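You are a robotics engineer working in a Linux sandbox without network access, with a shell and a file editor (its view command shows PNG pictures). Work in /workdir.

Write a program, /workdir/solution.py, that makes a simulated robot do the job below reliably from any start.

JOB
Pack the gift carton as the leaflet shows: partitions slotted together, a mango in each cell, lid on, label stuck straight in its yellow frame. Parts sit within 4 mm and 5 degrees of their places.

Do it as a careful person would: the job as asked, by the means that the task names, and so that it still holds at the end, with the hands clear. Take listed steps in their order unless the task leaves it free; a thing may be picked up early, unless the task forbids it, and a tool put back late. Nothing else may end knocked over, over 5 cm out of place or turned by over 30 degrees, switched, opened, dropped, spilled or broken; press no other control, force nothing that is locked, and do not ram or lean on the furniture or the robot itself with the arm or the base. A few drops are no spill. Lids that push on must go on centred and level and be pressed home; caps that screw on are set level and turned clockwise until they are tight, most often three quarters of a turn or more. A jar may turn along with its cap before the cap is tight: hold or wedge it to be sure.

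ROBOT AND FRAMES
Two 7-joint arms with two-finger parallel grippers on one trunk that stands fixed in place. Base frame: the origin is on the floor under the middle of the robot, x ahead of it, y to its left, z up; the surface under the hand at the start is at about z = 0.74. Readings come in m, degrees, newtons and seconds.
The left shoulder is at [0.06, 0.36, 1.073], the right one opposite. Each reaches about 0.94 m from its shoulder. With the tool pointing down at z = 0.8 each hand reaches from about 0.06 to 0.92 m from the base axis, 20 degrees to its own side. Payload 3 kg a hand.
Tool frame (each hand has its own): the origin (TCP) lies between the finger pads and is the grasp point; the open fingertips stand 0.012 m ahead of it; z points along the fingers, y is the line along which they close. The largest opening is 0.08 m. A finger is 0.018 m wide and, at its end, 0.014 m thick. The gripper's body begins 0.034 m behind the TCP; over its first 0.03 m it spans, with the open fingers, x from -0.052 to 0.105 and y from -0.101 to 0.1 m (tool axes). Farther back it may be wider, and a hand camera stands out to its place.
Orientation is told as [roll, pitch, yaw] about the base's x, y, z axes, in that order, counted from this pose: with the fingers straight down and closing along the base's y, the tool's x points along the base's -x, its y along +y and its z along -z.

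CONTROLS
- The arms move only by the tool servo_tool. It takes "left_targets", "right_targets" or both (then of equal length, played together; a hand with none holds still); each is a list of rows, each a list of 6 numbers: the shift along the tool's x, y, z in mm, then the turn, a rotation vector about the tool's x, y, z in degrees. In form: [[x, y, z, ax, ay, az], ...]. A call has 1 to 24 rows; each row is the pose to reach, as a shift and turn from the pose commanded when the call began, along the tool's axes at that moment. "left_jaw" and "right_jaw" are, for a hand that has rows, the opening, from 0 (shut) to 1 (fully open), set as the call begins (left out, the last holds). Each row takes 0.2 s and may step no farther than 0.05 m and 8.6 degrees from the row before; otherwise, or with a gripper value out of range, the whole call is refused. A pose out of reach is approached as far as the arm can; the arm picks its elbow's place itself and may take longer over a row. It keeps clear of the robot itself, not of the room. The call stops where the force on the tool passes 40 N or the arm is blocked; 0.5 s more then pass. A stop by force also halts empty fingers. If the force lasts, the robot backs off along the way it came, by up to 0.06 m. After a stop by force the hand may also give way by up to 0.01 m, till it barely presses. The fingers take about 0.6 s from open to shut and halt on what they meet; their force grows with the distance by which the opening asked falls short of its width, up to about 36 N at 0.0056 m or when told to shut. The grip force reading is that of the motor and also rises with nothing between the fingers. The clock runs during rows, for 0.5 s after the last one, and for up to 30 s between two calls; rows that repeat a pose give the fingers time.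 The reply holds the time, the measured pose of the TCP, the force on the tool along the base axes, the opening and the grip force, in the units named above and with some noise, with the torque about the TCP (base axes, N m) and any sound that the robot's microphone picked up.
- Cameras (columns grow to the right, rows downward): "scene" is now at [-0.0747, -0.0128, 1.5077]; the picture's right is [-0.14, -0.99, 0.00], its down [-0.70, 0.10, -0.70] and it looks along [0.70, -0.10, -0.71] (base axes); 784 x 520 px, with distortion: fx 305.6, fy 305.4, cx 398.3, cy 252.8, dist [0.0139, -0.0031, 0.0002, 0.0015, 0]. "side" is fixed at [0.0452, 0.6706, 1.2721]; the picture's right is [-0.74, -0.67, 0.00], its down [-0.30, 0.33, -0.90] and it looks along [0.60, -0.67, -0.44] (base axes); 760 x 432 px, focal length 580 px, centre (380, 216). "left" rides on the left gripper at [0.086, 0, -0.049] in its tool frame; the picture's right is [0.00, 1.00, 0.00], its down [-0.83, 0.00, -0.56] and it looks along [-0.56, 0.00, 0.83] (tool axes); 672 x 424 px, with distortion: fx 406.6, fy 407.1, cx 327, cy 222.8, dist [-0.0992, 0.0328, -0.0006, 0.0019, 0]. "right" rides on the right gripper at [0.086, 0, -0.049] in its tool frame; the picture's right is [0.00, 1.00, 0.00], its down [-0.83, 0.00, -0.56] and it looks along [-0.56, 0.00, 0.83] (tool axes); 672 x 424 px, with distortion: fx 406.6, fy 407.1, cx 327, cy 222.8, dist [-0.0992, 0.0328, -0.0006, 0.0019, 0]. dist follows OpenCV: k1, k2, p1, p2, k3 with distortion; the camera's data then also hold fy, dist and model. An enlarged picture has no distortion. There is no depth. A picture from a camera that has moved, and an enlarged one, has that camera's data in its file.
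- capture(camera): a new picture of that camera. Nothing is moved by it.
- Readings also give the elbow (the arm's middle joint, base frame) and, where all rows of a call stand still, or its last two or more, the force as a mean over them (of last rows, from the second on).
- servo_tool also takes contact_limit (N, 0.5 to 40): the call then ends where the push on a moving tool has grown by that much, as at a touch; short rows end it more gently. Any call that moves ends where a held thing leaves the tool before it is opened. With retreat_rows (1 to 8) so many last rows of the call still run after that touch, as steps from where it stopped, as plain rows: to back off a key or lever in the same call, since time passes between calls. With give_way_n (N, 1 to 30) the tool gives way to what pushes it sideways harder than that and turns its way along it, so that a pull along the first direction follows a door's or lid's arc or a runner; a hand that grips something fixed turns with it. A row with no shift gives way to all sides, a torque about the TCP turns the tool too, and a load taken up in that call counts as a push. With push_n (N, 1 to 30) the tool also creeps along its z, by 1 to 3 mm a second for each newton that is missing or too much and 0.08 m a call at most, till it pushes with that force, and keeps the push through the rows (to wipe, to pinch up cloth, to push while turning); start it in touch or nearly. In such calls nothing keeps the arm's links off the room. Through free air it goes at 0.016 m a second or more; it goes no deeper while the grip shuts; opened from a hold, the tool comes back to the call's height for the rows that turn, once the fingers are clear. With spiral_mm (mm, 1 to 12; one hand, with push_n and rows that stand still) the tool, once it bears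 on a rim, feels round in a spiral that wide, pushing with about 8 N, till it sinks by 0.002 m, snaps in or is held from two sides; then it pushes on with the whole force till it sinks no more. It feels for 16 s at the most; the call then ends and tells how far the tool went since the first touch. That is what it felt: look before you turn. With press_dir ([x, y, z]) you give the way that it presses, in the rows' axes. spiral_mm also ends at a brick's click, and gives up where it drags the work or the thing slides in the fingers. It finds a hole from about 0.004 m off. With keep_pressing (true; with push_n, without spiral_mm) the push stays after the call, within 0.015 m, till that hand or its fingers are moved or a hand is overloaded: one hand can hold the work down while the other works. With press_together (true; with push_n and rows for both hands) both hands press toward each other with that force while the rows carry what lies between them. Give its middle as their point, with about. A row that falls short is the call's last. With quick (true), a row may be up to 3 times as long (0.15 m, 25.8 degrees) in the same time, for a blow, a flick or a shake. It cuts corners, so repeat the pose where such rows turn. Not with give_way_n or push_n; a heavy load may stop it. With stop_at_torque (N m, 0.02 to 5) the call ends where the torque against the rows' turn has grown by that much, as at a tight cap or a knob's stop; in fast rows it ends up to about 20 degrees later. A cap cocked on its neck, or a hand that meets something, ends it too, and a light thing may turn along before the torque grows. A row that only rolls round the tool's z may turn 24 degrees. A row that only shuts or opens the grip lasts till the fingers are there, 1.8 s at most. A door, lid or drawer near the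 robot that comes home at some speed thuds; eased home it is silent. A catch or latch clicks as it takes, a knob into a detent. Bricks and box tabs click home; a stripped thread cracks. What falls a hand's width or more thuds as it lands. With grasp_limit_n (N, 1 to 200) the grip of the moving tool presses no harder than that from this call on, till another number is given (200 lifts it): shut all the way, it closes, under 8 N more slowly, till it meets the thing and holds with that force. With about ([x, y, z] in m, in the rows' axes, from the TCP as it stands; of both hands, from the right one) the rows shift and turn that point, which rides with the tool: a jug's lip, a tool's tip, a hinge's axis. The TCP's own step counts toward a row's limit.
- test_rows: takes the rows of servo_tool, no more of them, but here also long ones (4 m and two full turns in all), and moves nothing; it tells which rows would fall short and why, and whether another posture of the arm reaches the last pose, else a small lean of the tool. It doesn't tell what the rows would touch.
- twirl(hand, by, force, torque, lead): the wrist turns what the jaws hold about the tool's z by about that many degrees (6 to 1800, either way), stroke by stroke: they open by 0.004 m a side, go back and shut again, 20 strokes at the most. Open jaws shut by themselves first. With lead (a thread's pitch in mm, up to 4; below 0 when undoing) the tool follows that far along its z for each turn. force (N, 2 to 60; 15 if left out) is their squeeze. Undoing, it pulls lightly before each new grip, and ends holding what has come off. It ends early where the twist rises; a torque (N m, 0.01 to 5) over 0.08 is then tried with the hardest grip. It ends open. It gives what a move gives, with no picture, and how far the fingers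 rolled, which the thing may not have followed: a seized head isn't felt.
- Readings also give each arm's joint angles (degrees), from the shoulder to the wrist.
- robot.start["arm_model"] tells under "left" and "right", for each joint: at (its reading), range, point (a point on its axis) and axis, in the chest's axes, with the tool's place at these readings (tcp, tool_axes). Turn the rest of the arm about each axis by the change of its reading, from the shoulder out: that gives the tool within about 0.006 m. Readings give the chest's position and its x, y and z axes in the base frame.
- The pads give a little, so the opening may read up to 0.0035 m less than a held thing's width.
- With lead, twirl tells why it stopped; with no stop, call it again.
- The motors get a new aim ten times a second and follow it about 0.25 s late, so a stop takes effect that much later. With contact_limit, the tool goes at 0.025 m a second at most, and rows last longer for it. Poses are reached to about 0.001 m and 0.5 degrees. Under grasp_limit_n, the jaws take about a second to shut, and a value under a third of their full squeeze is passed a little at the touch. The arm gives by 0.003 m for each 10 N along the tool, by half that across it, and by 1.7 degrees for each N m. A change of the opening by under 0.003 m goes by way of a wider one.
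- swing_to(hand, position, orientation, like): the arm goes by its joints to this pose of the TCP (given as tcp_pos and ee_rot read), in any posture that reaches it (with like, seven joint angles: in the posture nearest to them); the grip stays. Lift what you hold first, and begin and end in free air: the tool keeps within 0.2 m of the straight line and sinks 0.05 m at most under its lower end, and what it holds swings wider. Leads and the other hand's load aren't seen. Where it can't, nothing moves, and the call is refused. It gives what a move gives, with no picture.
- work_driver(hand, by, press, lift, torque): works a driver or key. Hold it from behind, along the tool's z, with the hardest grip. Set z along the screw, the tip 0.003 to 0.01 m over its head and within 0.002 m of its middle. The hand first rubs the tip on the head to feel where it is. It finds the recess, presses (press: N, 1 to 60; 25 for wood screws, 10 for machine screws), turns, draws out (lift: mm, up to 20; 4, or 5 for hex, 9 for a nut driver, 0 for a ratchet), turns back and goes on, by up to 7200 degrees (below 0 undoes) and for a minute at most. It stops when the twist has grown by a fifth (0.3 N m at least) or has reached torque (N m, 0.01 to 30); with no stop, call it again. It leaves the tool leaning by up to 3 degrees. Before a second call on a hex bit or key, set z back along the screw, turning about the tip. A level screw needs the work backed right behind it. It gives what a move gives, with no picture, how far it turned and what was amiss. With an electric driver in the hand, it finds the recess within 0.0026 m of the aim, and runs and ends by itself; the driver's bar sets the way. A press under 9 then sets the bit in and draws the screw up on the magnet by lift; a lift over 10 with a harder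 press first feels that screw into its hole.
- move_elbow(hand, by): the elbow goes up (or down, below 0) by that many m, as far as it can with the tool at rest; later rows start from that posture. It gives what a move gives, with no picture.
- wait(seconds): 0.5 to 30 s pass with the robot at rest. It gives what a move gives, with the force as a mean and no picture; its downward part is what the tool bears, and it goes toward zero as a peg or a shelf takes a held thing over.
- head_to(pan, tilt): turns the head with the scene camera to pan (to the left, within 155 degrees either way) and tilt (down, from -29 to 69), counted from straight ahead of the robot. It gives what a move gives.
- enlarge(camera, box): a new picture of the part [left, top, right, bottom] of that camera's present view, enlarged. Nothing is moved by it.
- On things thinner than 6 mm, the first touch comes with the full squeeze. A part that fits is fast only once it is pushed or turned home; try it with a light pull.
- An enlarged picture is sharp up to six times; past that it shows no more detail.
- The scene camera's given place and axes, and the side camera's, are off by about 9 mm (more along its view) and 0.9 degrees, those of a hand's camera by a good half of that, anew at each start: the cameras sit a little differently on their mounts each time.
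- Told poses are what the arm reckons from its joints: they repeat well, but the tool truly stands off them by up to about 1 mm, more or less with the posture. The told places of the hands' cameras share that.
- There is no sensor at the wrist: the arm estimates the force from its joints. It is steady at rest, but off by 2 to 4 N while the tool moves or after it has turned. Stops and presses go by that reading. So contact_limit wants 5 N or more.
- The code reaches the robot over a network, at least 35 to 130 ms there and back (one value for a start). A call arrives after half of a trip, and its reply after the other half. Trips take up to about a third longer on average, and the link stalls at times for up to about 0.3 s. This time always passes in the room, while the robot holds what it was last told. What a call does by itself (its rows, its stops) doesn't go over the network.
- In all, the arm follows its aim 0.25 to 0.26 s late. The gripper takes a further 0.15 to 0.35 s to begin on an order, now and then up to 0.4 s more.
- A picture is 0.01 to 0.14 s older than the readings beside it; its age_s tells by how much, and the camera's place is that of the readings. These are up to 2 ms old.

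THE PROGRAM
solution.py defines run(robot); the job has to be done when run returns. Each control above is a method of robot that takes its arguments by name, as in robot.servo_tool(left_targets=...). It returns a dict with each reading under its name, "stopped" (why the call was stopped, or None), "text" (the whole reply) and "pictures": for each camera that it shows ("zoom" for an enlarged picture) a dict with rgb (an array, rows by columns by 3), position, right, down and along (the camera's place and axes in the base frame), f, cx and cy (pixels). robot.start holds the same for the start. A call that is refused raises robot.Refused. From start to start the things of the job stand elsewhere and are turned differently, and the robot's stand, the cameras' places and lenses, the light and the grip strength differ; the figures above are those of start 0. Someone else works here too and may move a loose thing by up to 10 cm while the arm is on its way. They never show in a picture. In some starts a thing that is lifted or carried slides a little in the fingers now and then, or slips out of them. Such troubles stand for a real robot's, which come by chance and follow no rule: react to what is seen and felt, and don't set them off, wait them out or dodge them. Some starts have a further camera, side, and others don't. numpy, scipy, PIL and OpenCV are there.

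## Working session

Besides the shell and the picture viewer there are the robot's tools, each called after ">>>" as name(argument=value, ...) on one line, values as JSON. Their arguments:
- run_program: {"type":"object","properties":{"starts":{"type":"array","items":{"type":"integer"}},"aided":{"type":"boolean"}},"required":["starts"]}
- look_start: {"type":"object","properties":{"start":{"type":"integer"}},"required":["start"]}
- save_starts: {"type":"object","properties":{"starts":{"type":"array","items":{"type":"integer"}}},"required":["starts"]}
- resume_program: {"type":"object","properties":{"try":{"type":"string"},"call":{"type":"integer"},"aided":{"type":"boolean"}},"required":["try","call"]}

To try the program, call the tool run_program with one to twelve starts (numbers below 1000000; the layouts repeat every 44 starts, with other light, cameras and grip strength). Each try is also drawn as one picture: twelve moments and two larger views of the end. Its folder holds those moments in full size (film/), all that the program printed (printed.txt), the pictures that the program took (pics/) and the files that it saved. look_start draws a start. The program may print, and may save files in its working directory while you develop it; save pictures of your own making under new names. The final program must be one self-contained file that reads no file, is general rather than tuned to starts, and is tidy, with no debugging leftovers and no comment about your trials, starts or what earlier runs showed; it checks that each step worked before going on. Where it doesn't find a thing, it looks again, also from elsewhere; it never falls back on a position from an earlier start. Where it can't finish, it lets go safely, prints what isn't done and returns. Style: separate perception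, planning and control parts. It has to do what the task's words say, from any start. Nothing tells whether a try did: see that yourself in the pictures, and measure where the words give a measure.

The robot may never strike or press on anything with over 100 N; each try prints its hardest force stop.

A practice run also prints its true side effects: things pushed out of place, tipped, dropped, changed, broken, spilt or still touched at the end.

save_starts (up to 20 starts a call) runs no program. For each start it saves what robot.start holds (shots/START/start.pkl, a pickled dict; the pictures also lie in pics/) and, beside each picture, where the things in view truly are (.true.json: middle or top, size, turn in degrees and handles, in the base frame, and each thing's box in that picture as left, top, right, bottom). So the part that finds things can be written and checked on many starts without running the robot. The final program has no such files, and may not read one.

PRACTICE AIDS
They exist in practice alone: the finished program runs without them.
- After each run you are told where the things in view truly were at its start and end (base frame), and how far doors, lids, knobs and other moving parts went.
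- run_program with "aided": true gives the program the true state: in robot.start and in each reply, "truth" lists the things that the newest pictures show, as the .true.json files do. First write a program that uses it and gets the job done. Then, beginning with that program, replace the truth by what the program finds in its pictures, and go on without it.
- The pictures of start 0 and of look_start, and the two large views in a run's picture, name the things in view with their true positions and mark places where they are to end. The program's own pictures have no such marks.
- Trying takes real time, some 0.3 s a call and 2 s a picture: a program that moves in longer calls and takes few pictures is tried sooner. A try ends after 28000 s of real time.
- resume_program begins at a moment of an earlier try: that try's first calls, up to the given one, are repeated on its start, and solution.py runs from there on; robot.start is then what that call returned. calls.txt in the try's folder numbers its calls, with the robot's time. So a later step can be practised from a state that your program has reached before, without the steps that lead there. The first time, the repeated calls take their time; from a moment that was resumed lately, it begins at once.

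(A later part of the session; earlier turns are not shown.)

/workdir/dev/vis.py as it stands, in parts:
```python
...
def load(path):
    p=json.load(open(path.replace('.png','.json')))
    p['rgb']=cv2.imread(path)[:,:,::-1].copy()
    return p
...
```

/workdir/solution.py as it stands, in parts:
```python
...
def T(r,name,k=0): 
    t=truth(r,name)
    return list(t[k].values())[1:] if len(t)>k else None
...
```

View /tmp/m.png

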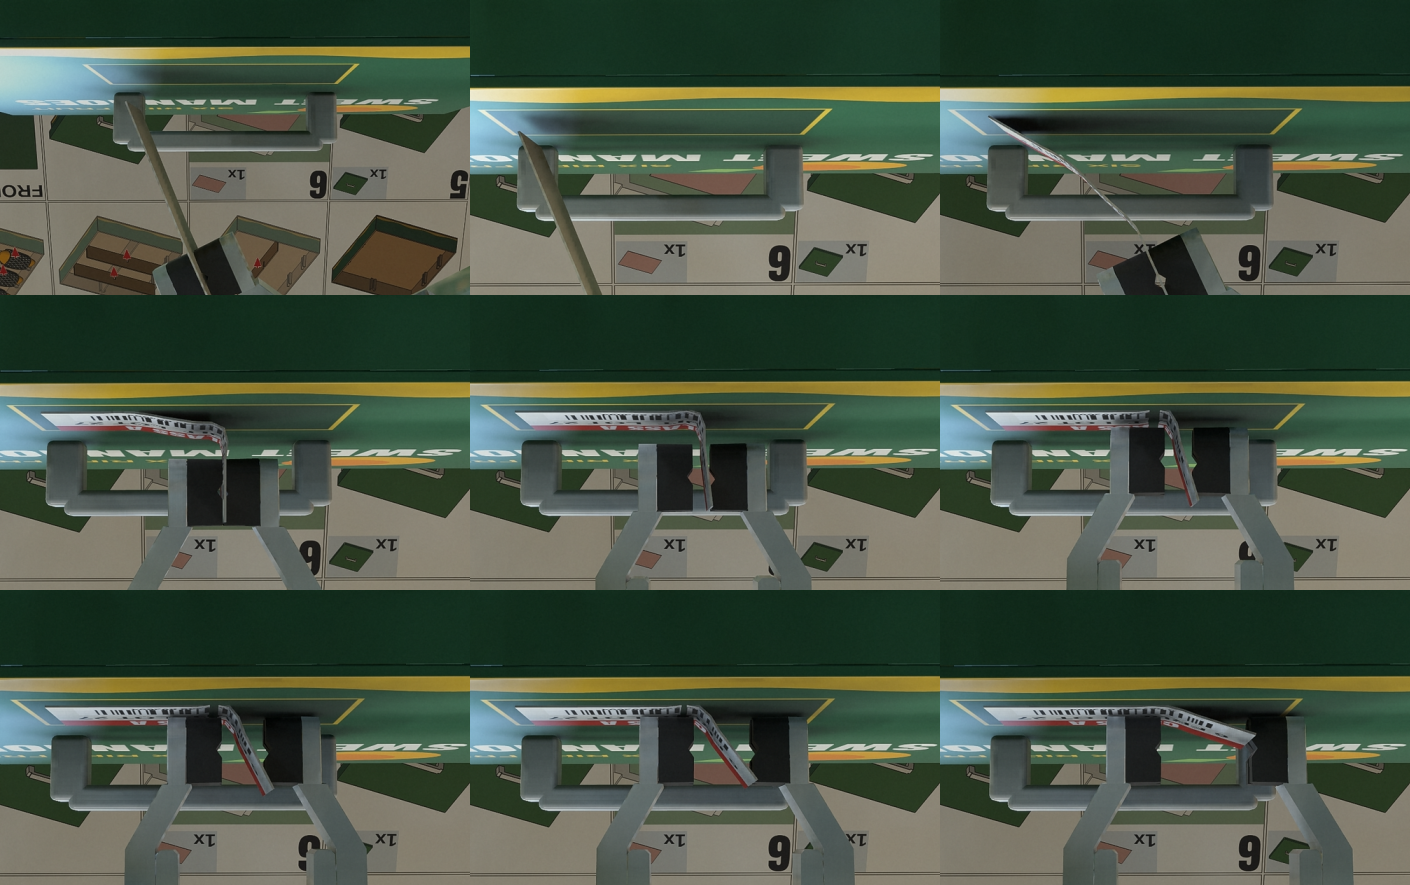

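```bash
cd /workdir; df -h . | tail -1; cat > dev/e6.py <<'E'
import math, pickle
import numpy as np, cv2
from scipy.spatial.transform import Rotation
UP=np.array([0,0,1.]); DOWN_AXES=np.diag([-1.,1.,-1.])
def turn(v): return Rotation.from_rotvec(np.asarray(v,float),degrees=True).as_matrix()
def tool_axes(yaw,lean=(0,0,0)): return turn(lean)@turn(UP*yaw)@DOWN_AXES
def split_axes(R):
    z=-R[:,2]; ax=np.cross(UP,z); s=np.linalg.norm(ax)
    lean=ax/s*math.degrees(math.atan2(s,z[2])) if s>1e-9 else np.zeros(3)
    Q=turn(lean).T@R@DOWN_AXES
    return math.degrees(math.atan2(Q[1,0],Q[0,0])),lean
def wrap(a,p=360): return (a+p/2)%p-p/2
SH={'left':np.array([.06,.36,1.073]),'right':np.array([.06,-.36,1.073])}
def stretch(side,p,R):
    z=R[:,2]; d=p-.207*z-SH[side]; r=d-(d@z)*z
    return np.linalg.norm(d-.088*r/np.linalg.norm(r))
def leaned(side,p,R,lim=.70):
    d=p-SH[side]; ax=np.cross(d,UP); ax/=np.linalg.norm(ax)
    for a in range(0,31):
        Q=turn(ax*a)@R
        if stretch(side,p,Q)<=lim: break
    return Q
LOG=[]; PICS=[]
def note(r,tag):
    LOG.append((tag,{k:v for k,v in r.items() if k not in('pictures','arm_model')}))
class Hand:
    def __init__(s,robot,side):
        s.robot=robot; s.side=side; s.read(robot.start); s.tag=''
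    def read(s,r):
        s.r=r; s.p=np.array(r[s.side+'_tcp_pos']); s.R=Rotation.from_euler('xyz',r[s.side+'_ee_rot'],degrees=True).as_matrix()@DOWN_AXES; s.w=r[s.side+'_gripper_width']
    def wound(s,p,R):
        yaw,lean=split_axes(R); d=p-SH[s.side]; mid=math.degrees(math.atan2(d[1],d[0]))+(-45 if s.side=='left' else 45)
        return mid+wrap(yaw-mid),lean
    def follow(s,poses,jaw=None,**kw):
        poses=list(poses)+[poses[-1]]
        if jaw is not None: kw[s.side+'_jaw']=jaw/.08
        while poses:
            n=len(poses) if len(poses)<=22 else 20
            rows=[[*(s.R.T@(p-s.p)*1000).tolist(),*Rotation.from_matrix(s.R.T@R).as_rotvec(degrees=True).tolist()] for p,R in poses[:n]]; poses=poses[n:]
            r=s.robot.servo_tool(**{s.side+'_targets':rows},**kw); s.read(r); note(r,s.tag)
            if r['stopped']: break
        return r
    def go(s,p,R=None,step=.04,**kw):
        R=s.R if R is None else R
        y0,l0=s.wound(s.p,s.R); y1,l1=s.wound(p,R)
        n=max(1,math.ceil(np.linalg.norm(p-s.p)/step),math.ceil((abs(y1-y0)+np.linalg.norm(l1-l0))/7.8))
        return s.follow([(s.p+(p-s.p)*k/n,tool_axes(y0+(y1-y0)*k/n,l0+(l1-l0)*k/n)) for k in range(1,n+1)],**kw)
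    def fine(s,p,R=None,**kw):
        R=s.R if R is None else R
        s.go(p,R,**kw); return s.go(p,R)
    def jaw(s,w,**kw):
        r=s.robot.servo_tool(**{s.side+'_targets':[[0]*6],s.side+'_jaw':w/.08},**kw); s.read(r); note(r,s.tag); return r
    def snap(s,tag,cam=None):
        cam=cam or s.side; s.tag=tag
        r=s.robot.capture(camera=cam); note(r,tag); p=dict(r['pictures'][cam]); p['rgb']=cv2.imencode('.png',p['rgb'])[1]
        PICS.append(dict(tag=tag,cam=cam,pic=p,p=s.p,R=s.R,w=s.w,truth=r['truth'])); return r
    def view(s,target,yaw,dist,tag,**kw):
        R=tool_axes(yaw); p=target-R@(dist*np.array([-.5,0,.866])+[.086,0,-.049])
        s.go(p,R,**kw); return s.snap(tag)
    def park(s): s.go(np.array([.45,.5*np.sign(SH[s.side][1]),1.05]),tool_axes(0))
KNOWN={}
def things(r,name): return [t for t in r['truth'] if (t['name']==name if name=='gift carton' else name in t['name'])]
def nearest(r,name,p):
    ts=things(r,name)
    return min(ts,key=lambda t:np.linalg.norm(np.array(t['centre'])[:2]-p[:2])) if ts else None
def frame(t,dyaw):
    c=np.array(t['centre']); c[2]=0; return c,t['yaw']+dyaw,turn(UP*(t['yaw']+dyaw))
def job(robot):
    L=Hand(robot,'left'); A=Hand(robot,'right'); L.park(); A.park()
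    r0=L.snap('scene','scene'); c,cy,C=frame(things(r0,'gift carton')[0],90); c0=c.copy()
    for H,s in((A,-1),(L,1)):
        for yaw,d in((-90,.33),(-20,.40),(50,.33)): H.view(c+.81*UP,yaw*s,d,'cal')
        if H is A: A.park()
    for k,dy in enumerate((.165,.2,.235)):
        half=.1145 if k else .122; off=half-.066; tx=(0,.0415,-.0415)[k]
        H=L if k==0 or stretch('left',c+[tx,off,.8],tool_axes(0))<.69 else A
        if H is A: L.park()
        for attempt in range(2):
            r=H.view(c0+[0,.2,.79],0,.33,'rack%d'%k); t=nearest(r,'partition',c0+[0,dy,0]); g=np.array(t['centre'])+[-off,0,0]; g[2]=.792
            if t['tilt']>5 or t['size'][2]<.04 or abs(t['centre'][2]-.774)>.003: print('partition fallen',t); return
            R=tool_axes(0); H.go(g+.06*UP,R,jaw=.018); H.snap('rackhover%d'%k); H.go(g,R,step=.012); H.jaw(0,grasp_limit_n=200); H.snap('pgrip%d'%k); g=H.p
            H.go(g+.11*UP,R,step=.015)
            if H.w>.001: break
            print('partition slipped',k)
        yaw=0 if k==0 else -90 if H is L else 90
        r=H.view(c+.81*UP,yaw,.33,'pcarton%d'%k); c,cy,C=frame(things(r,'gift carton')[0],90)
        if H.w<.001: print('partition slipped in carry',k,things(r,'partition')); return
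        R=tool_axes(yaw+cy); u=R[:,0]; W=c+C@[tx,0,.81]+u*(half+.001)
        def pose(du,dz,a):
            Q=R@turn([0,-a,0]); return W+u*du/1000+UP*dz/1000-Q@[half-off,0,.044],Q
        H.go(*pose(-5,30,2.5)); H.fine(*pose(-5,8,2.5)); H.snap('phover%d'%k)
        H.follow([pose(-5,0,2.5),pose(-5,-5,2.5),pose(-2,-5,2.5),pose(.5,-5,2.5),pose(.3,-5,1.2),pose(0,-5,0),pose(-.5,-9,0)])
        H.go(*pose(-.5,-62,0),step=.005,contact_limit=6); r=H.snap('pseated%d'%k); t=nearest(r,'partition',c+C@[tx,0,0])
        if t['centre'][2]>.78: print('partition not seated',k,t); return
        H.jaw(.015); H.go(H.p+.07*UP,step=.02)
        if H is A or k==2: H.view(c+.81*UP,yaw,.33,'pdone%d'%k)
        if H is A: A.park()
    cells=[(.083,-.058),(0,-.058),(.083,.058),(-.083,-.058),(0,.058),(-.083,.058)]
    def pick(H,m,z):
        for attempt in range(4):
            g=np.array(m['centre']); yaw=wrap(m['yaw'],180); R=leaned(H.side,g+.17*UP,tool_axes(yaw))
            H.go(g+.17*UP,R,jaw=.068); r=H.snap('mango'); m2=nearest(r,'mango',g)
            if np.linalg.norm(np.array(m2['centre'])-g)>.01: print('mango moved',m,m2); m=m2; continue
            m=m2; g=np.array(m['centre'])+.008*UP; R=leaned(H.side,g,tool_axes(wrap(m['yaw'],180)))
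            H.go(g+.06*UP,R); H.snap('mangolow'); H.go(g,R,step=.02); H.jaw(0,grasp_limit_n=10); w=H.w; H.go(g+.11*UP,R,step=.02)
            if H.w>.04: return True
            print('mango lost',w,H.w); m=nearest(H.snap('lost'),'mango',g)
    for attempt in range(9):
        if not cells: break
        L.park(); r=L.snap('scene_m','scene') 
        ms=[t for t in things(r,'mango') if max(abs(C.T@(np.array(t['centre'])-c))[:2])>.12]
        if attempt==0: L.view(c0+[0,.35,.77],0,.38,'mangoes')
        m=min(ms,key=lambda t:t['centre'][0]+t['centre'][1]); H=L
        if not pick(L,m,0): return
        x,y=cells[0]; q=c+C@[x,y,.8235 if x else .8175]; yaw=-90
        if stretch('left',q,tool_axes(0))>.715:
            s=c0+[-.24,.0,.7735]; R=tool_axes(-90); L.go(s+.12*UP,R); L.go(s,R,step=.015); L.jaw(.075); L.go(s+.1*UP,R); m=nearest(L.snap('relay'),'mango',s); L.park()
            m['yaw']=89; H=A; yaw=90
            if not pick(A,m,0): return
        r=H.view(c+.81*UP,yaw,.33,'mcarton'); c,cy,C=frame(things(r,'gift carton')[0],90)
        if H.w<.04: print('mango lost in carry'); continue
        q=c+C@[x,y,.8235 if x else .8175]; R=leaned(H.side,q,tool_axes(yaw+cy)); q=q+UP*.04*np.linalg.norm(R[:2,2])
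        H.go(q+.05*UP,R); H.go(q,R,step=.012); H.snap('mrelease'); H.jaw(H.w+.008); H.go(H.p+.12*UP,R,step=.02); r=H.snap('mdone'); cells.pop(0)
        t=nearest(r,'mango',q); print('mango',np.round(C.T@(np.array(t['centre'])-c)-[x,y,0],3),t['yaw'],t['tilt'])
        if H is A: A.park()
    L.park(); r=L.snap('scene_l','scene'); lid=things(r,'lid')[0]
    r=A.view(c+.81*UP,90,.33,'lcarton'); c,cy,C=frame(things(r,'gift carton')[0],90)
    for attempt in range(4):
        g=np.array(lid['centre']); yaw=45+wrap(lid['yaw']-45,180); r=A.view(g,yaw,.33,'lid',jaw=.04); lid=things(r,'lid')[0]
        g=np.array(lid['centre'])+.019*UP; yaw=yaw+wrap(lid['yaw']-yaw,180); R=tool_axes(yaw); A.go(g+.09*UP,R); r=A.snap('lidhover')
        if np.linalg.norm(np.array(things(r,'lid')[0]['centre'])+.019*UP-g)>.003: print('lid moved'); lid=things(r,'lid')[0]; continue
        A.go(g,R,step=.02); A.jaw(0,grasp_limit_n=200); A.snap('lidgrip'); A.go(g+.1*UP,R,step=.02)
        if A.w>.005: break
        print('lid lost')
    R=tool_axes(cy-90+yaw-lid['yaw']); A.go(c+.89*UP,R); A.fine(c+.863*UP,R); A.snap('lidover')
    r=A.go(c+.824*UP,R,step=.005,contact_limit=8); print('lid z',A.p[2],A.w); A.snap('lidseated'); A.jaw(.04); A.go(c+.95*UP,R)
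    r=A.view(c+.813*UP,0,.33,'liddone'); lid=things(r,'lid')[0]; print('lid',lid['centre'],lid['yaw'],lid['tilt'],c)
    lc,ly,LC=frame(lid,90); F=lc+LC@[-.062,0,.813]; A.view(F,0,.2,'frame')
    lab=np.array(things(r0,'label')[0]['centre']); r=A.view(lab,0,.2,'label'); lab=np.array(things(r,'label')[0]['centre'])
    for skew in range(0,20):
        R=tool_axes(0,(-35,0,0))@turn([0,-skew,0])
        if stretch('right',lab+[0,.035,.03],R)<.70: break
    print('skew',skew,R[:,2]); B=tool_axes(0,(-35,0,0))
    def tcp(y,z,w): return lab+np.array([0,y,z])/1000-.012*R[:,2]-w/2*R[:,1]
    def arc(f,w=.04): return tcp(8+26*np.cos(np.radians(f))-9.75,26*np.sin(np.radians(f))-13.9,w),R
    A.go(tcp(32,80,.04),R,jaw=.04); A.snap('labelabove'); A.fine(tcp(32,-13.9,.04),R,step=.02); A.snap('labelat')
    A.follow([arc(f) for f in (0,10,20,30,40,50,55)])
    for w in (.03,.02,.01,0): r=A.follow([arc(55,w)]*2,jaw=w,grasp_limit_n=15)
    print('pinch',r['right_ft_force'],A.w); A.snap('labelpinch'); A.go(A.p+[0,-.02,.05],R,step=.005); A.go(A.p+.06*UP); r=A.snap('labelheld')
    E=F+LC@[0,-.035,0]
    def tip(y,z,a,w=0):
        Q=LC@tool_axes(0,(a,0,0))@turn([0,-skew,0]); return E+LC@np.array([0,y,z])/1000-.012*Q[:,2]+w/2*Q[:,1],Q
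    def arc(ang,rad,a): return tip(rad*np.cos(np.radians(ang)),rad*np.sin(np.radians(ang)),a)
    p,R=arc(67,53,-25); A.go(p+.05*UP,R); A.fine(p+.006*UP,R); r=A.snap('labelover'); t=things(r,'label')[0]; print('label in hand',np.round(R.T@(np.array(t['centre'])-A.p),4),t['yaw'])
    A.follow([(p,R),arc(55,52.6,-25),arc(40,51.8,-25),arc(32,50.8,-22),arc(25,49.8,-18),tip(46.3,15,-12),tip(45.3,12,-6),tip(44.3,11,0)])
    for w in (.004,.008,.016,.024,.034): A.follow([tip(44.3,max(1.5,11-w*1000)+skew*.16,0,w)]*2,jaw=w)
    A.go(A.p+.03*UP,step=.005); r=A.view(F,0,.2,'labeldone'); t=things(r,'label')[0]; print('label',np.round(np.array(t['centre'])-F,4),t['yaw'],t['foot_top_z'])
    A.park()
def run(robot):
    try: job(robot)
    finally:
        pickle.dump(LOG,open('log.pkl','wb')); pickle.dump(PICS,open('pics.pkl','wb'))
E
cp dev/e6.py solution.py; python3 -c "
exec(open('solution.py').read())
print(tool_axes(0,(-35,0,0))@turn([0,-10,0]))"
```

```text
/dev/vda        252G  1.8G   80G   3% /
[[-0.98480775  0.          0.17364818]
 [-0.0996005   0.81915204 -0.56486252]
 [-0.14224426 -0.57357644 -0.80670728]]
```

>>> run_program(starts=[0,1,2,3,4,5,6,7,10,11,15,24], aided=true)

```text
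start 0: the program crashed; ended at 4 s after 3 calls; force stops 0; side effects: none; picture: runs/019_start0/film.png
truly, at the start (base frame, m): two-slot partition middle [0.645, 0.105, 0.774], turned 0.0 degrees; one-slot partition middle [0.645, 0.14, 0.774], turned 0.0 degrees; one-slot partition middle [0.645, 0.175, 0.774], turned 0.0 degrees; gift mango middle [0.535, 0.245, 0.773], turned 2.0 degrees; gift mango middle [0.536, 0.344, 0.773], turned 175.0 degrees; gift mango middle [0.65, 0.252, 0.772], turned -4.0 degrees; gift mango middle [0.653, 0.335, 0.773], turned 1.0 degrees; gift mango middle [0.771, 0.254, 0.773], turned -178.0 degrees; gift mango middle [0.77, 0.335, 0.773], turned -4.0 degrees; carton lid middle [0.562, -0.425, 0.774], turned -175.0 degrees; class label middle [0.797, -0.36, 0.808], turned -90.0 degrees; gift carton middle [0.645, -0.06, 0.779], turned -90.0 degrees; folded orange t-shirt middle [0.644, 0.557, 0.769], turned -89.0 degrees; gift carton board middle [0.645, -0.06, 0.774], turned -90.0 degrees; folded orange t-shirt middle [0.638, 0.563, 0.75], turned -91.0 degrees; gift carton leaflet middle [0.935, -0.06, 0.873], turned -90.0 degrees
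truly, at the end (base frame, m): two-slot partition middle [0.645, 0.105, 0.774], turned 0.0 degrees; one-slot partition middle [0.645, 0.14, 0.774], turned 0.0 degrees; one-slot partition middle [0.645, 0.175, 0.774], turned 0.0 degrees; gift mango middle [0.535, 0.245, 0.773], turned 2.0 degrees; gift mango middle [0.536, 0.344, 0.773], turned 175.0 degrees; gift mango middle [0.65, 0.252, 0.772], turned -4.0 degrees; gift mango middle [0.653, 0.335, 0.773], turned 1.0 degrees; gift mango middle [0.771, 0.254, 0.773], turned -178.0 degrees; gift mango middle [0.77, 0.335, 0.773], turned -4.0 degrees; carton lid middle [0.562, -0.425, 0.774], turned -175.0 degrees; class label middle [0.797, -0.36, 0.808], turned -90.0 degrees; folded orange t-shirt middle [0.644, 0.557, 0.769], turned -89.0 degrees; folded orange t-shirt middle [0.638, 0.563, 0.75], turned -91.0 degrees
Traceback (most recent call last):
  File "solution.py", line 160, in run
    try: job(robot)
         ~~~^^^^^^^
  File "solution.py", line 70, in job
    r0=L.snap('scene','scene'); c,cy,C=frame(things(r0,'gift carton')[0],90); c0=c.copy()
                                             ~~~~~~~~~~~~~~~~~~~~~~~~^^^
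IndexError: list index out of range

start 1: the program crashed; ended at 5 s after 3 calls; force stops 0; side effects: none; picture: runs/019_start1/film.png
truly, at the start (base frame, m): two-slot partition middle [0.645, 0.105, 0.774], turned 0.0 degrees; one-slot partition middle [0.645, 0.14, 0.774], turned 0.0 degrees; one-slot partition middle [0.645, 0.175, 0.774], turned 0.0 degrees; gift mango middle [0.535, 0.245, 0.773], turned 2.0 degrees; gift mango middle [0.536, 0.344, 0.773], turned 175.0 degrees; gift mango middle [0.65, 0.252, 0.772], turned -4.0 degrees; gift mango middle [0.653, 0.335, 0.773], turned 1.0 degrees; gift mango middle [0.771, 0.255, 0.773], turned -178.0 degrees; gift mango middle [0.77, 0.336, 0.773], turned -4.0 degrees; carton lid middle [0.569, -0.405, 0.774], turned -30.0 degrees; class label middle [0.797, -0.36, 0.808], turned -90.0 degrees; gift carton middle [0.645, -0.06, 0.779], turned -90.0 degrees; gift carton board middle [0.645, -0.06, 0.774], turned -90.0 degrees
truly, at the end (base frame, m): two-slot partition middle [0.645, 0.105, 0.774], turned 0.0 degrees; one-slot partition middle [0.645, 0.14, 0.774], turned 0.0 degrees; one-slot partition middle [0.645, 0.175, 0.774], turned 0.0 degrees; gift mango middle [0.535, 0.245, 0.773], turned 2.0 degrees; gift mango middle [0.536, 0.344, 0.773], turned 175.0 degrees; gift mango middle [0.65, 0.252, 0.772], turned -4.0 degrees; gift mango middle [0.653, 0.335, 0.773], turned 1.0 degrees; gift mango middle [0.771, 0.255, 0.773], turned -178.0 degrees; gift mango middle [0.77, 0.336, 0.773], turned -4.0 degrees; carton lid middle [0.569, -0.405, 0.774], turned -30.0 degrees; class label middle [0.797, -0.36, 0.808], turned -90.0 degrees; folded orange t-shirt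 middle [0.643, 0.558, 0.769], turned -89.0 degrees; folded orange t-shirt middle [0.637, 0.563, 0.75], turned -91.0 degrees
Traceback (most recent call last):
  File "solution.py", line 160, in run
    try: job(robot)
         ~~~^^^^^^^
  File "solution.py", line 70, in job
    r0=L.snap('scene','scene'); c,cy,C=frame(things(r0,'gift carton')[0],90); c0=c.copy()
                                             ~~~~~~~~~~~~~~~~~~~~~~~~^^^
IndexError: list index out of range

start 2: the program crashed; ended at 5 s after 3 calls; force stops 0; side effects: none; picture: runs/019_start2/film.png
truly, at the start (base frame, m): two-slot partition middle [0.645, 0.105, 0.774], turned 0.0 degrees; one-slot partition middle [0.645, 0.14, 0.774], turned 0.0 degrees; one-slot partition middle [0.645, 0.175, 0.774], turned 0.0 degrees; gift mango middle [0.535, 0.245, 0.773], turned 2.0 degrees; gift mango middle [0.536, 0.344, 0.773], turned 175.0 degrees; gift mango middle [0.65, 0.252, 0.772], turned -4.0 degrees; gift mango middle [0.653, 0.335, 0.773], turned 1.0 degrees; gift mango middle [0.771, 0.254, 0.773], turned -178.0 degrees; gift mango middle [0.77, 0.335, 0.773], turned -4.0 degrees; carton lid middle [0.555, -0.381, 0.774], turned -34.0 degrees; class label middle [0.797, -0.36, 0.808], turned -90.0 degrees; folded orange t-shirt middle [0.644, 0.557, 0.769], turned -89.0 degrees; folded orange t-shirt middle [0.638, 0.563, 0.75], turned -91.0 degrees; gift carton middle [0.645, -0.06, 0.779], turned -90.0 degrees; gift carton board middle [0.645, -0.06, 0.774], turned -90.0 degrees; gift carton leaflet middle [0.935, -0.06, 0.873], turned -90.0 degrees
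truly, at the end (base frame, m): two-slot partition middle [0.645, 0.105, 0.774], turned 0.0 degrees; one-slot partition middle [0.645, 0.14, 0.774], turned 0.0 degrees; one-slot partition middle [0.645, 0.175, 0.774], turned 0.0 degrees; gift mango middle [0.535, 0.245, 0.773], turned 2.0 degrees; gift mango middle [0.536, 0.344, 0.773], turned 175.0 degrees; gift mango middle [0.65, 0.252, 0.772], turned -4.0 degrees; gift mango middle [0.653, 0.335, 0.773], turned 1.0 degrees; gift mango middle [0.771, 0.254, 0.773], turned -178.0 degrees; gift mango middle [0.77, 0.335, 0.773], turned -4.0 degrees; carton lid middle [0.555, -0.381, 0.774], turned -34.0 degrees; class label middle [0.797, -0.36, 0.808], turned -90.0 degrees; folded orange t-shirt middle [0.644, 0.557, 0.769], turned -89.0 degrees; folded orange t-shirt middle [0.638, 0.563, 0.75], turned -91.0 degrees
Traceback (most recent call last):
  File "solution.py", line 160, in run
    try: job(robot)
         ~~~^^^^^^^
  File "solution.py", line 70, in job
    r0=L.snap('scene','scene'); c,cy,C=frame(things(r0,'gift carton')[0],90); c0=c.copy()
                                             ~~~~~~~~~~~~~~~~~~~~~~~~^^^
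IndexError: list index out of range

start 3: the program crashed; ended at 5 s after 3 calls; force stops 0; side effects: none; picture: runs/019_start3/film.png
truly, at the start (base frame, m): two-slot partition middle [0.645, 0.055, 0.774], turned 0.0 degrees; one-slot partition middle [0.645, 0.09, 0.774], turned 0.0 degrees; one-slot partition middle [0.645, 0.125, 0.774], turned 0.0 degrees; gift mango middle [0.535, 0.195, 0.773], turned 2.0 degrees; gift mango middle [0.536, 0.294, 0.773], turned 175.0 degrees; gift mango middle [0.434, 0.058, 0.765], turned 133.0 degrees; gift mango middle [0.653, 0.285, 0.773], turned 1.0 degrees; gift mango middle [0.771, 0.205, 0.773], turned -178.0 degrees; gift mango middle [0.77, 0.286, 0.773], turned -4.0 degrees; carton lid middle [0.507, -0.421, 0.774], turned 140.0 degrees; class label middle [0.797, -0.41, 0.808], turned -90.0 degrees; gift carton middle [0.645, -0.11, 0.779], turned -90.0 degrees; gift carton board middle [0.645, -0.11, 0.774], turned -90.0 degrees; folded orange t-shirt middle [0.643, 0.508, 0.769], turned -89.0 degrees; folded orange t-shirt middle [0.637, 0.513, 0.75], turned -91.0 degrees; gift carton leaflet middle [0.941, -0.111, 0.873], turned -91.0 degrees
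truly, at the end (base frame, m): two-slot partition middle [0.645, 0.055, 0.774], turned 0.0 degrees; one-slot partition middle [0.645, 0.09, 0.774], turned 0.0 degrees; one-slot partition middle [0.645, 0.125, 0.774], turned 0.0 degrees; gift mango middle [0.535, 0.195, 0.773], turned 2.0 degrees; gift mango middle [0.536, 0.294, 0.773], turned 175.0 degrees; gift mango middle [0.434, 0.058, 0.765], turned 133.0 degrees; gift mango middle [0.653, 0.285, 0.773], turned 1.0 degrees; gift mango middle [0.771, 0.205, 0.773], turned -178.0 degrees; gift mango middle [0.77, 0.286, 0.773], turned -4.0 degrees; carton lid middle [0.507, -0.421, 0.774], turned 140.0 degrees; class label middle [0.797, -0.41, 0.808], turned -90.0 degrees; folded orange t-shirt middle [0.643, 0.508, 0.769], turned -89.0 degrees; folded orange t-shirt middle [0.637, 0.513, 0.75], turned -91.0 degrees
Traceback (most recent call last):
  File "solution.py", line 160, in run
    try: job(robot)
         ~~~^^^^^^^
  File "solution.py", line 70, in job
    r0=L.snap('scene','scene'); c,cy,C=frame(things(r0,'gift carton')[0],90); c0=c.copy()
                                             ~~~~~~~~~~~~~~~~~~~~~~~~^^^
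IndexError: list index out of range

start 4: the program crashed; ended at 4 s after 3 calls; force stops 0; side effects: none; picture: runs/019_start4/film.png
truly, at the start (base frame, m): two-slot partition middle [0.645, 0.105, 0.774], turned 0.0 degrees; one-slot partition middle [0.645, 0.14, 0.774], turned 0.0 degrees; one-slot partition middle [0.645, 0.175, 0.774], turned 0.0 degrees; gift mango middle [0.535, 0.245, 0.773], turned 2.0 degrees; gift mango middle [0.536, 0.344, 0.773], turned 175.0 degrees; gift mango middle [0.65, 0.252, 0.772], turned -4.0 degrees; gift mango middle [0.653, 0.335, 0.773], turned 1.0 degrees; gift mango middle [0.771, 0.254, 0.773], turned -178.0 degrees; gift mango middle [0.77, 0.335, 0.773], turned -4.0 degrees; carton lid middle [0.622, -0.453, 0.774], turned 136.0 degrees; class label middle [0.797, -0.36, 0.808], turned -90.0 degrees; folded orange t-shirt middle [0.644, 0.557, 0.769], turned -89.0 degrees; folded orange t-shirt middle [0.638, 0.563, 0.75], turned -91.0 degrees; gift carton middle [0.645, -0.06, 0.779], turned -90.0 degrees; gift carton board middle [0.645, -0.06, 0.774], turned -90.0 degrees; gift carton leaflet middle [0.947, -0.057, 0.873], turned -90.0 degrees
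truly, at the end (base frame, m): two-slot partition middle [0.645, 0.105, 0.774], turned 0.0 degrees; one-slot partition middle [0.645, 0.14, 0.774], turned 0.0 degrees; one-slot partition middle [0.645, 0.175, 0.774], turned 0.0 degrees; gift mango middle [0.535, 0.245, 0.773], turned 2.0 degrees; gift mango middle [0.536, 0.344, 0.773], turned 175.0 degrees; gift mango middle [0.65, 0.252, 0.772], turned -4.0 degrees; gift mango middle [0.653, 0.335, 0.773], turned 1.0 degrees; gift mango middle [0.771, 0.254, 0.773], turned -178.0 degrees; gift mango middle [0.77, 0.335, 0.773], turned -4.0 degrees; carton lid middle [0.622, -0.453, 0.774], turned 136.0 degrees; class label middle [0.797, -0.36, 0.808], turned -90.0 degrees; folded orange t-shirt middle [0.644, 0.557, 0.769], turned -89.0 degrees; folded orange t-shirt middle [0.638, 0.563, 0.75], turned -91.0 degrees
Traceback (most recent call last):
  File "solution.py", line 160, in run
    try: job(robot)
         ~~~^^^^^^^
  File "solution.py", line 70, in job
    r0=L.snap('scene','scene'); c,cy,C=frame(things(r0,'gift carton')[0],90); c0=c.copy()
                                             ~~~~~~~~~~~~~~~~~~~~~~~~^^^
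IndexError: list index out of range

start 5: the program crashed; ended at 5 s after 3 calls; force stops 0; side effects: none; picture: runs/019_start5/film.png
truly, at the start (base frame, m): two-slot partition middle [0.695, 0.055, 0.774], turned 0.0 degrees; one-slot partition middle [0.695, 0.09, 0.774], turned 0.0 degrees; one-slot partition middle [0.695, 0.125, 0.774], turned 0.0 degrees; gift mango middle [0.585, 0.195, 0.773], turned 2.0 degrees; gift mango middle [0.586, 0.294, 0.773], turned 175.0 degrees; gift mango middle [0.7, 0.202, 0.772], turned -4.0 degrees; gift mango middle [0.703, 0.285, 0.773], turned 1.0 degrees; gift mango middle [0.821, 0.204, 0.773], turned -178.0 degrees; gift mango middle [0.82, 0.285, 0.773], turned -4.0 degrees; carton lid middle [0.557, -0.424, 0.774], turned -99.0 degrees; class label middle [0.847, -0.41, 0.808], turned -90.0 degrees; folded orange t-shirt middle [0.694, 0.507, 0.769], turned -89.0 degrees; folded orange t-shirt middle [0.688, 0.513, 0.75], turned -91.0 degrees; gift carton middle [0.695, -0.11, 0.779], turned -90.0 degrees; gift carton board middle [0.695, -0.11, 0.774], turned -90.0 degrees
truly, at the end (base frame, m): two-slot partition middle [0.695, 0.055, 0.774], turned 0.0 degrees; one-slot partition middle [0.695, 0.09, 0.774], turned 0.0 degrees; one-slot partition middle [0.695, 0.125, 0.774], turned 0.0 degrees; gift mango middle [0.585, 0.195, 0.773], turned 2.0 degrees; gift mango middle [0.586, 0.294, 0.773], turned 175.0 degrees; gift mango middle [0.7, 0.202, 0.772], turned -4.0 degrees; gift mango middle [0.703, 0.285, 0.773], turned 1.0 degrees; gift mango middle [0.821, 0.204, 0.773], turned -178.0 degrees; gift mango middle [0.82, 0.285, 0.773], turned -4.0 degrees; carton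 lid middle [0.557, -0.424, 0.774], turned -99.0 degrees; class label middle [0.847, -0.41, 0.808], turned -90.0 degrees; folded orange t-shirt middle [0.694, 0.507, 0.769], turned -89.0 degrees; folded orange t-shirt middle [0.688, 0.513, 0.75], turned -91.0 degrees
Traceback (most recent call last):
  File "solution.py", line 160, in run
    try: job(robot)
         ~~~^^^^^^^
  File "solution.py", line 70, in job
    r0=L.snap('scene','scene'); c,cy,C=frame(things(r0,'gift carton')[0],90); c0=c.copy()
                                             ~~~~~~~~~~~~~~~~~~~~~~~~^^^
IndexError: list index out of range

start 6: the program crashed; ended at 5 s after 3 calls; force stops 0; side effects: none; picture: runs/019_start6/film.png
truly, at the start (base frame, m): two-slot partition middle [0.645, 0.105, 0.774], turned 0.0 degrees; one-slot partition middle [0.645, 0.14, 0.774], turned 0.0 degrees; one-slot partition middle [0.645, 0.175, 0.774], turned 0.0 degrees; gift mango middle [0.535, 0.245, 0.773], turned 2.0 degrees; gift mango middle [0.536, 0.344, 0.773], turned 175.0 degrees; gift mango middle [0.65, 0.252, 0.772], turned -4.0 degrees; gift mango middle [0.653, 0.335, 0.773], turned 1.0 degrees; gift mango middle [0.771, 0.254, 0.773], turned -178.0 degrees; gift mango middle [0.77, 0.335, 0.773], turned -4.0 degrees; carton lid middle [0.515, -0.408, 0.774], turned 43.0 degrees; class label middle [0.797, -0.36, 0.808], turned -90.0 degrees; gift carton middle [0.645, -0.06, 0.779], turned -90.0 degrees; gift carton board middle [0.645, -0.06, 0.774], turned -90.0 degrees; folded orange t-shirt middle [0.644, 0.557, 0.769], turned -89.0 degrees; folded orange t-shirt middle [0.638, 0.563, 0.75], turned -91.0 degrees; gift carton leaflet middle [0.944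, -0.053, 0.873], turned -89.0 degrees
truly, at the end (base frame, m): two-slot partition middle [0.645, 0.105, 0.774], turned 0.0 degrees; one-slot partition middle [0.645, 0.14, 0.774], turned 0.0 degrees; one-slot partition middle [0.645, 0.175, 0.774], turned 0.0 degrees; gift mango middle [0.535, 0.245, 0.773], turned 2.0 degrees; gift mango middle [0.536, 0.344, 0.773], turned 175.0 degrees; gift mango middle [0.65, 0.252, 0.772], turned -4.0 degrees; gift mango middle [0.653, 0.335, 0.773], turned 1.0 degrees; gift mango middle [0.771, 0.254, 0.773], turned -178.0 degrees; gift mango middle [0.77, 0.335, 0.773], turned -4.0 degrees; carton lid middle [0.515, -0.408, 0.774], turned 43.0 degrees; class label middle [0.797, -0.36, 0.808], turned -90.0 degrees; folded orange t-shirt middle [0.644, 0.557, 0.769], turned -89.0 degrees; folded orange t-shirt middle [0.638, 0.563, 0.75], turned -91.0 degrees
Traceback (most recent call last):
  File "solution.py", line 160, in run
    try: job(robot)
         ~~~^^^^^^^
  File "solution.py", line 70, in job
    r0=L.snap('scene','scene'); c,cy,C=frame(things(r0,'gift carton')[0],90); c0=c.copy()
                                             ~~~~~~~~~~~~~~~~~~~~~~~~^^^
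IndexError: list index out of range

start 7: the program crashed; ended at 5 s after 3 calls; force stops 0; side effects: none; picture: runs/019_start7/film.png
truly, at the start (base frame, m): two-slot partition middle [0.695, 0.155, 0.774], turned 0.0 degrees; one-slot partition middle [0.695, 0.19, 0.774], turned 0.0 degrees; one-slot partition middle [0.695, 0.225, 0.774], turned 0.0 degrees; gift mango middle [0.585, 0.295, 0.773], turned 2.0 degrees; gift mango middle [0.586, 0.394, 0.773], turned 175.0 degrees; gift mango middle [0.7, 0.302, 0.772], turned -4.0 degrees; gift mango middle [0.703, 0.385, 0.773], turned 1.0 degrees; gift mango middle [0.821, 0.304, 0.773], turned -178.0 degrees; gift mango middle [0.82, 0.385, 0.773], turned -4.0 degrees; carton lid middle [0.565, -0.349, 0.773], turned 180.0 degrees; class label middle [0.847, -0.31, 0.808], turned -90.0 degrees; gift carton middle [0.695, -0.01, 0.779], turned -90.0 degrees; gift carton board middle [0.695, -0.01, 0.774], turned -90.0 degrees; folded orange t-shirt middle [0.694, 0.607, 0.769], turned -89.0 degrees; folded orange t-shirt middle [0.688, 0.613, 0.75], turned -91.0 degrees
truly, at the end (base frame, m): two-slot partition middle [0.695, 0.155, 0.774], turned 0.0 degrees; one-slot partition middle [0.695, 0.19, 0.774], turned 0.0 degrees; one-slot partition middle [0.695, 0.225, 0.774], turned 0.0 degrees; gift mango middle [0.585, 0.295, 0.773], turned 2.0 degrees; gift mango middle [0.586, 0.394, 0.773], turned 175.0 degrees; gift mango middle [0.7, 0.302, 0.772], turned -4.0 degrees; gift mango middle [0.703, 0.385, 0.773], turned 1.0 degrees; gift mango middle [0.821, 0.304, 0.773], turned -178.0 degrees; gift mango middle [0.82, 0.385, 0.773], turned -4.0 degrees; carton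 lid middle [0.565, -0.349, 0.773], turned 180.0 degrees; class label middle [0.847, -0.31, 0.808], turned -90.0 degrees; folded orange t-shirt middle [0.694, 0.607, 0.769], turned -89.0 degrees; folded orange t-shirt middle [0.688, 0.613, 0.75], turned -91.0 degrees
Traceback (most recent call last):
  File "solution.py", line 160, in run
    try: job(robot)
         ~~~^^^^^^^
  File "solution.py", line 70, in job
    r0=L.snap('scene','scene'); c,cy,C=frame(things(r0,'gift carton')[0],90); c0=c.copy()
                                             ~~~~~~~~~~~~~~~~~~~~~~~~^^^
IndexError: list index out of range

start 10: the program crashed; ended at 5 s after 3 calls; force stops 0; side effects: none; picture: runs/019_start10/film.png
truly, at the start (base frame, m): two-slot partition middle [0.695, 0.055, 0.774], turned 0.0 degrees; one-slot partition middle [0.695, 0.09, 0.774], turned 0.0 degrees; one-slot partition middle [0.695, 0.125, 0.774], turned 0.0 degrees; gift mango middle [0.585, 0.195, 0.773], turned 2.0 degrees; gift mango middle [0.586, 0.294, 0.773], turned 175.0 degrees; gift mango middle [0.7, 0.202, 0.772], turned -4.0 degrees; gift mango middle [0.703, 0.285, 0.773], turned 1.0 degrees; gift mango middle [0.821, 0.204, 0.773], turned -178.0 degrees; gift mango middle [0.82, 0.285, 0.773], turned -4.0 degrees; carton lid middle [0.636, -0.444, 0.774], turned -100.0 degrees; class label middle [0.847, -0.41, 0.808], turned -90.0 degrees; gift carton middle [0.695, -0.11, 0.779], turned -90.0 degrees; gift carton board middle [0.695, -0.11, 0.774], turned -90.0 degrees; folded orange t-shirt middle [0.694, 0.507, 0.769], turned -89.0 degrees
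truly, at the end (base frame, m): two-slot partition middle [0.695, 0.055, 0.774], turned 0.0 degrees; one-slot partition middle [0.695, 0.09, 0.774], turned 0.0 degrees; one-slot partition middle [0.695, 0.125, 0.774], turned 0.0 degrees; gift mango middle [0.585, 0.195, 0.773], turned 2.0 degrees; gift mango middle [0.586, 0.294, 0.773], turned 175.0 degrees; gift mango middle [0.7, 0.202, 0.772], turned -4.0 degrees; gift mango middle [0.703, 0.285, 0.773], turned 1.0 degrees; gift mango middle [0.821, 0.204, 0.773], turned -178.0 degrees; gift mango middle [0.82, 0.285, 0.773], turned -4.0 degrees; carton lid middle [0.636, -0.444, 0.774], turned -100.0 degrees; class label middle [0.847, -0.41, 0.808], turned -90.0 degrees; folded orange t-shirt middle [0.694, 0.507, 0.769], turned -89.0 degrees; folded orange t-shirt middle [0.688, 0.513, 0.75], turned -91.0 degrees
Traceback (most recent call last):
  File "solution.py", line 160, in run
    try: job(robot)
         ~~~^^^^^^^
  File "solution.py", line 70, in job
    r0=L.snap('scene','scene'); c,cy,C=frame(things(r0,'gift carton')[0],90); c0=c.copy()
                                             ~~~~~~~~~~~~~~~~~~~~~~~~^^^
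IndexError: list index out of range

start 11: the program crashed; ended at 6 s after 3 calls; force stops 0; side effects: none; picture: runs/019_start11/film.png
truly, at the start (base frame, m): two-slot partition middle [0.645, 0.105, 0.774], turned 0.0 degrees; one-slot partition middle [0.645, 0.14, 0.774], turned 0.0 degrees; one-slot partition middle [0.645, 0.175, 0.774], turned 0.0 degrees; gift mango middle [0.535, 0.245, 0.773], turned 2.0 degrees; gift mango middle [0.536, 0.344, 0.773], turned 175.0 degrees; gift mango middle [0.916, 0.261, 0.765], turned -88.0 degrees; gift mango middle [0.653, 0.335, 0.773], turned 1.0 degrees; gift mango middle [0.771, 0.254, 0.773], turned -178.0 degrees; gift mango middle [0.77, 0.335, 0.773], turned -4.0 degrees; carton lid middle [0.551, -0.432, 0.774], turned -28.0 degrees; class label middle [0.797, -0.36, 0.808], turned -90.0 degrees; gift carton middle [0.645, -0.06, 0.779], turned -90.0 degrees; gift carton board middle [0.645, -0.06, 0.774], turned -90.0 degrees
truly, at the end (base frame, m): two-slot partition middle [0.645, 0.105, 0.774], turned 0.0 degrees; one-slot partition middle [0.645, 0.14, 0.774], turned 0.0 degrees; one-slot partition middle [0.645, 0.175, 0.774], turned 0.0 degrees; gift mango middle [0.535, 0.245, 0.773], turned 2.0 degrees; gift mango middle [0.536, 0.344, 0.773], turned 175.0 degrees; gift mango middle [0.916, 0.261, 0.765], turned -88.0 degrees; gift mango middle [0.653, 0.335, 0.773], turned 1.0 degrees; gift mango middle [0.771, 0.254, 0.773], turned -178.0 degrees; gift mango middle [0.77, 0.335, 0.773], turned -4.0 degrees; carton lid middle [0.551, -0.432, 0.774], turned -28.0 degrees; class label middle [0.797, -0.36, 0.808], turned -90.0 degrees; folded orange t-shirt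 middle [0.644, 0.557, 0.769], turned -89.0 degrees; folded orange t-shirt middle [0.638, 0.563, 0.75], turned -91.0 degrees
Traceback (most recent call last):
  File "solution.py", line 160, in run
    try: job(robot)
         ~~~^^^^^^^
  File "solution.py", line 70, in job
    r0=L.snap('scene','scene'); c,cy,C=frame(things(r0,'gift carton')[0],90); c0=c.copy()
                                             ~~~~~~~~~~~~~~~~~~~~~~~~^^^
IndexError: list index out of range

start 15: the program crashed; ended at 5 s after 3 calls; force stops 0; side effects: none; picture: runs/019_start15/film.png
truly, at the start (base frame, m): two-slot partition middle [0.645, 0.005, 0.774], turned 0.0 degrees; one-slot partition middle [0.645, 0.04, 0.774], turned 0.0 degrees; one-slot partition middle [0.645, 0.075, 0.774], turned 0.0 degrees; gift mango middle [0.535, 0.145, 0.773], turned 2.0 degrees; gift mango middle [0.536, 0.244, 0.773], turned 175.0 degrees; gift mango middle [0.65, 0.152, 0.772], turned -4.0 degrees; gift mango middle [0.653, 0.235, 0.773], turned 1.0 degrees; gift mango middle [0.771, 0.154, 0.773], turned -178.0 degrees; gift mango middle [0.77, 0.235, 0.773], turned -4.0 degrees; carton lid middle [0.596, -0.505, 0.774], turned -101.0 degrees; class label middle [0.797, -0.46, 0.808], turned -90.0 degrees; folded orange t-shirt middle [0.644, 0.457, 0.769], turned -89.0 degrees; folded orange t-shirt middle [0.638, 0.463, 0.75], turned -91.0 degrees; gift carton middle [0.645, -0.16, 0.779], turned -90.0 degrees; gift carton board middle [0.645, -0.16, 0.774], turned -90.0 degrees
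truly, at the end (base frame, m): two-slot partition middle [0.645, 0.005, 0.774], turned 0.0 degrees; one-slot partition middle [0.645, 0.04, 0.774], turned 0.0 degrees; one-slot partition middle [0.645, 0.075, 0.774], turned 0.0 degrees; gift mango middle [0.535, 0.145, 0.773], turned 2.0 degrees; gift mango middle [0.536, 0.244, 0.773], turned 175.0 degrees; gift mango middle [0.65, 0.152, 0.772], turned -4.0 degrees; gift mango middle [0.653, 0.235, 0.773], turned 1.0 degrees; gift mango middle [0.771, 0.154, 0.773], turned -178.0 degrees; gift mango middle [0.77, 0.235, 0.773], turned -4.0 degrees; carton lid middle [0.596, -0.505, 0.774], turned -101.0 degrees; class label middle [0.797, -0.46, 0.808], turned -90.0 degrees; folded orange t-shirt middle [0.644, 0.457, 0.769], turned -89.0 degrees; folded orange t-shirt middle [0.638, 0.463, 0.75], turned -91.0 degrees
Traceback (most recent call last):
  File "solution.py", line 160, in run
    try: job(robot)
         ~~~^^^^^^^
  File "solution.py", line 70, in job
    r0=L.snap('scene','scene'); c,cy,C=frame(things(r0,'gift carton')[0],90); c0=c.copy()
                                             ~~~~~~~~~~~~~~~~~~~~~~~~^^^
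IndexError: list index out of range

start 24: the program crashed; ended at 5 s after 3 calls; force stops 0; side effects: none; picture: runs/019_start24/film.png
truly, at the start (base frame, m): two-slot partition middle [0.695, 0.205, 0.774], turned 0.0 degrees; one-slot partition middle [0.695, 0.24, 0.774], turned 0.0 degrees; one-slot partition middle [0.695, 0.275, 0.774], turned 0.0 degrees; gift mango middle [0.585, 0.345, 0.773], turned 2.0 degrees; gift mango middle [0.586, 0.444, 0.773], turned 175.0 degrees; gift mango middle [0.7, 0.352, 0.772], turned -4.0 degrees; gift mango middle [0.703, 0.435, 0.773], turned 1.0 degrees; gift mango middle [0.821, 0.355, 0.773], turned -178.0 degrees; gift mango middle [0.82, 0.436, 0.773], turned -4.0 degrees; carton lid middle [0.603, -0.346, 0.773], turned -87.0 degrees; class label middle [0.847, -0.26, 0.808], turned -90.0 degrees; gift carton middle [0.695, 0.04, 0.779], turned -90.0 degrees; gift carton board middle [0.695, 0.04, 0.774], turned -90.0 degrees
truly, at the end (base frame, m): two-slot partition middle [0.695, 0.205, 0.774], turned 0.0 degrees; one-slot partition middle [0.695, 0.24, 0.774], turned 0.0 degrees; one-slot partition middle [0.695, 0.275, 0.774], turned 0.0 degrees; gift mango middle [0.585, 0.345, 0.773], turned 2.0 degrees; gift mango middle [0.586, 0.444, 0.773], turned 175.0 degrees; gift mango middle [0.7, 0.352, 0.772], turned -4.0 degrees; gift mango middle [0.703, 0.435, 0.773], turned 1.0 degrees; gift mango middle [0.821, 0.355, 0.773], turned -178.0 degrees; gift mango middle [0.82, 0.436, 0.773], turned -4.0 degrees; carton lid middle [0.603, -0.346, 0.773], turned -87.0 degrees; class label middle [0.847, -0.26, 0.808], turned -90.0 degrees; folded orange t-shirt middle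 [0.693, 0.658, 0.769], turned -89.0 degrees; folded orange t-shirt middle [0.687, 0.663, 0.75], turned -91.0 degrees
Traceback (most recent call last):
  File "solution.py", line 160, in run
    try: job(robot)
         ~~~^^^^^^^
  File "solution.py", line 70, in job
    r0=L.snap('scene','scene'); c,cy,C=frame(things(r0,'gift carton')[0],90); c0=c.copy()
                                             ~~~~~~~~~~~~~~~~~~~~~~~~^^^
IndexError: list index out of range
```

```bash
cd /workdir; ls runs/019_start0 runs/019_start0/pics; python3 -c "
import pickle,json
L=pickle.load(open('runs/019_start0/log.pkl','rb'))
for tag,r in L: print(tag,r['t'],[t['name'] for t in r['truth']][9:])
for s in ('scene','left','right','side'): print(s,[t['name'] for t in json.load(open(f'shots/0/pics/000_{s}.true.json'))])
"; cp runs/019_start0/pics/*_scene.png /tmp/; ls /tmp/*_scene.png
```

```text
runs/019_start0:
calls.txt
film
film.png
log.pkl
pics
pics.pkl
printed.txt
solution.py

runs/019_start0/pics:
000_left.json
000_left.png
000_right.json
000_right.png
000_scene.json
000_scene.png
000_side.json
000_side.png
003_scene.json
003_scene.png
 1.4 ['carton lid', 'class label', 'gift carton', 'gift carton board', 'folded orange t-shirt', 'folded orange t-shirt', 'gift carton leaflet']
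 4.2 ['carton lid', 'class label', 'folded orange t-shirt', 'folded orange t-shirt']
/tmp/000_scene.png
/tmp/003_scene.pngTraceback (most recent call last):
  File "<string>", line 4, in <module>
    for tag,r in L: print(tag,r['t'],[t['name'] for t in r['truth']][9:])
                              ~^^^^^
KeyError: 't'
```

```bash
cd /workdir; python3 - <<'E'
s=open('dev/e6.py').read()
s=s.replace("""def note(r,tag):
""","""def note(r,tag):
    for t in r['truth']:
        if t['name']=='gift carton': KNOWN['c']=t
    r['had_carton']=any(t['name']=='gift carton' for t in r['truth'])
    if not r['had_carton']: r['truth']=r['truth']+[KNOWN['c']]
""").replace("    L=Hand(robot,'left'); A=Hand(robot,'right'); L.park()","    note(robot.start,'start'); L=Hand(robot,'left'); A=Hand(robot,'right'); L.park()")
s=s.replace("w=s.w,truth=r['truth'])","w=s.w,truth=r['truth'],had=r['had_carton'])")
open('dev/e6.py','w').write(s)
E
cp dev/e6.py solution.py
```

```text
(no output)
```

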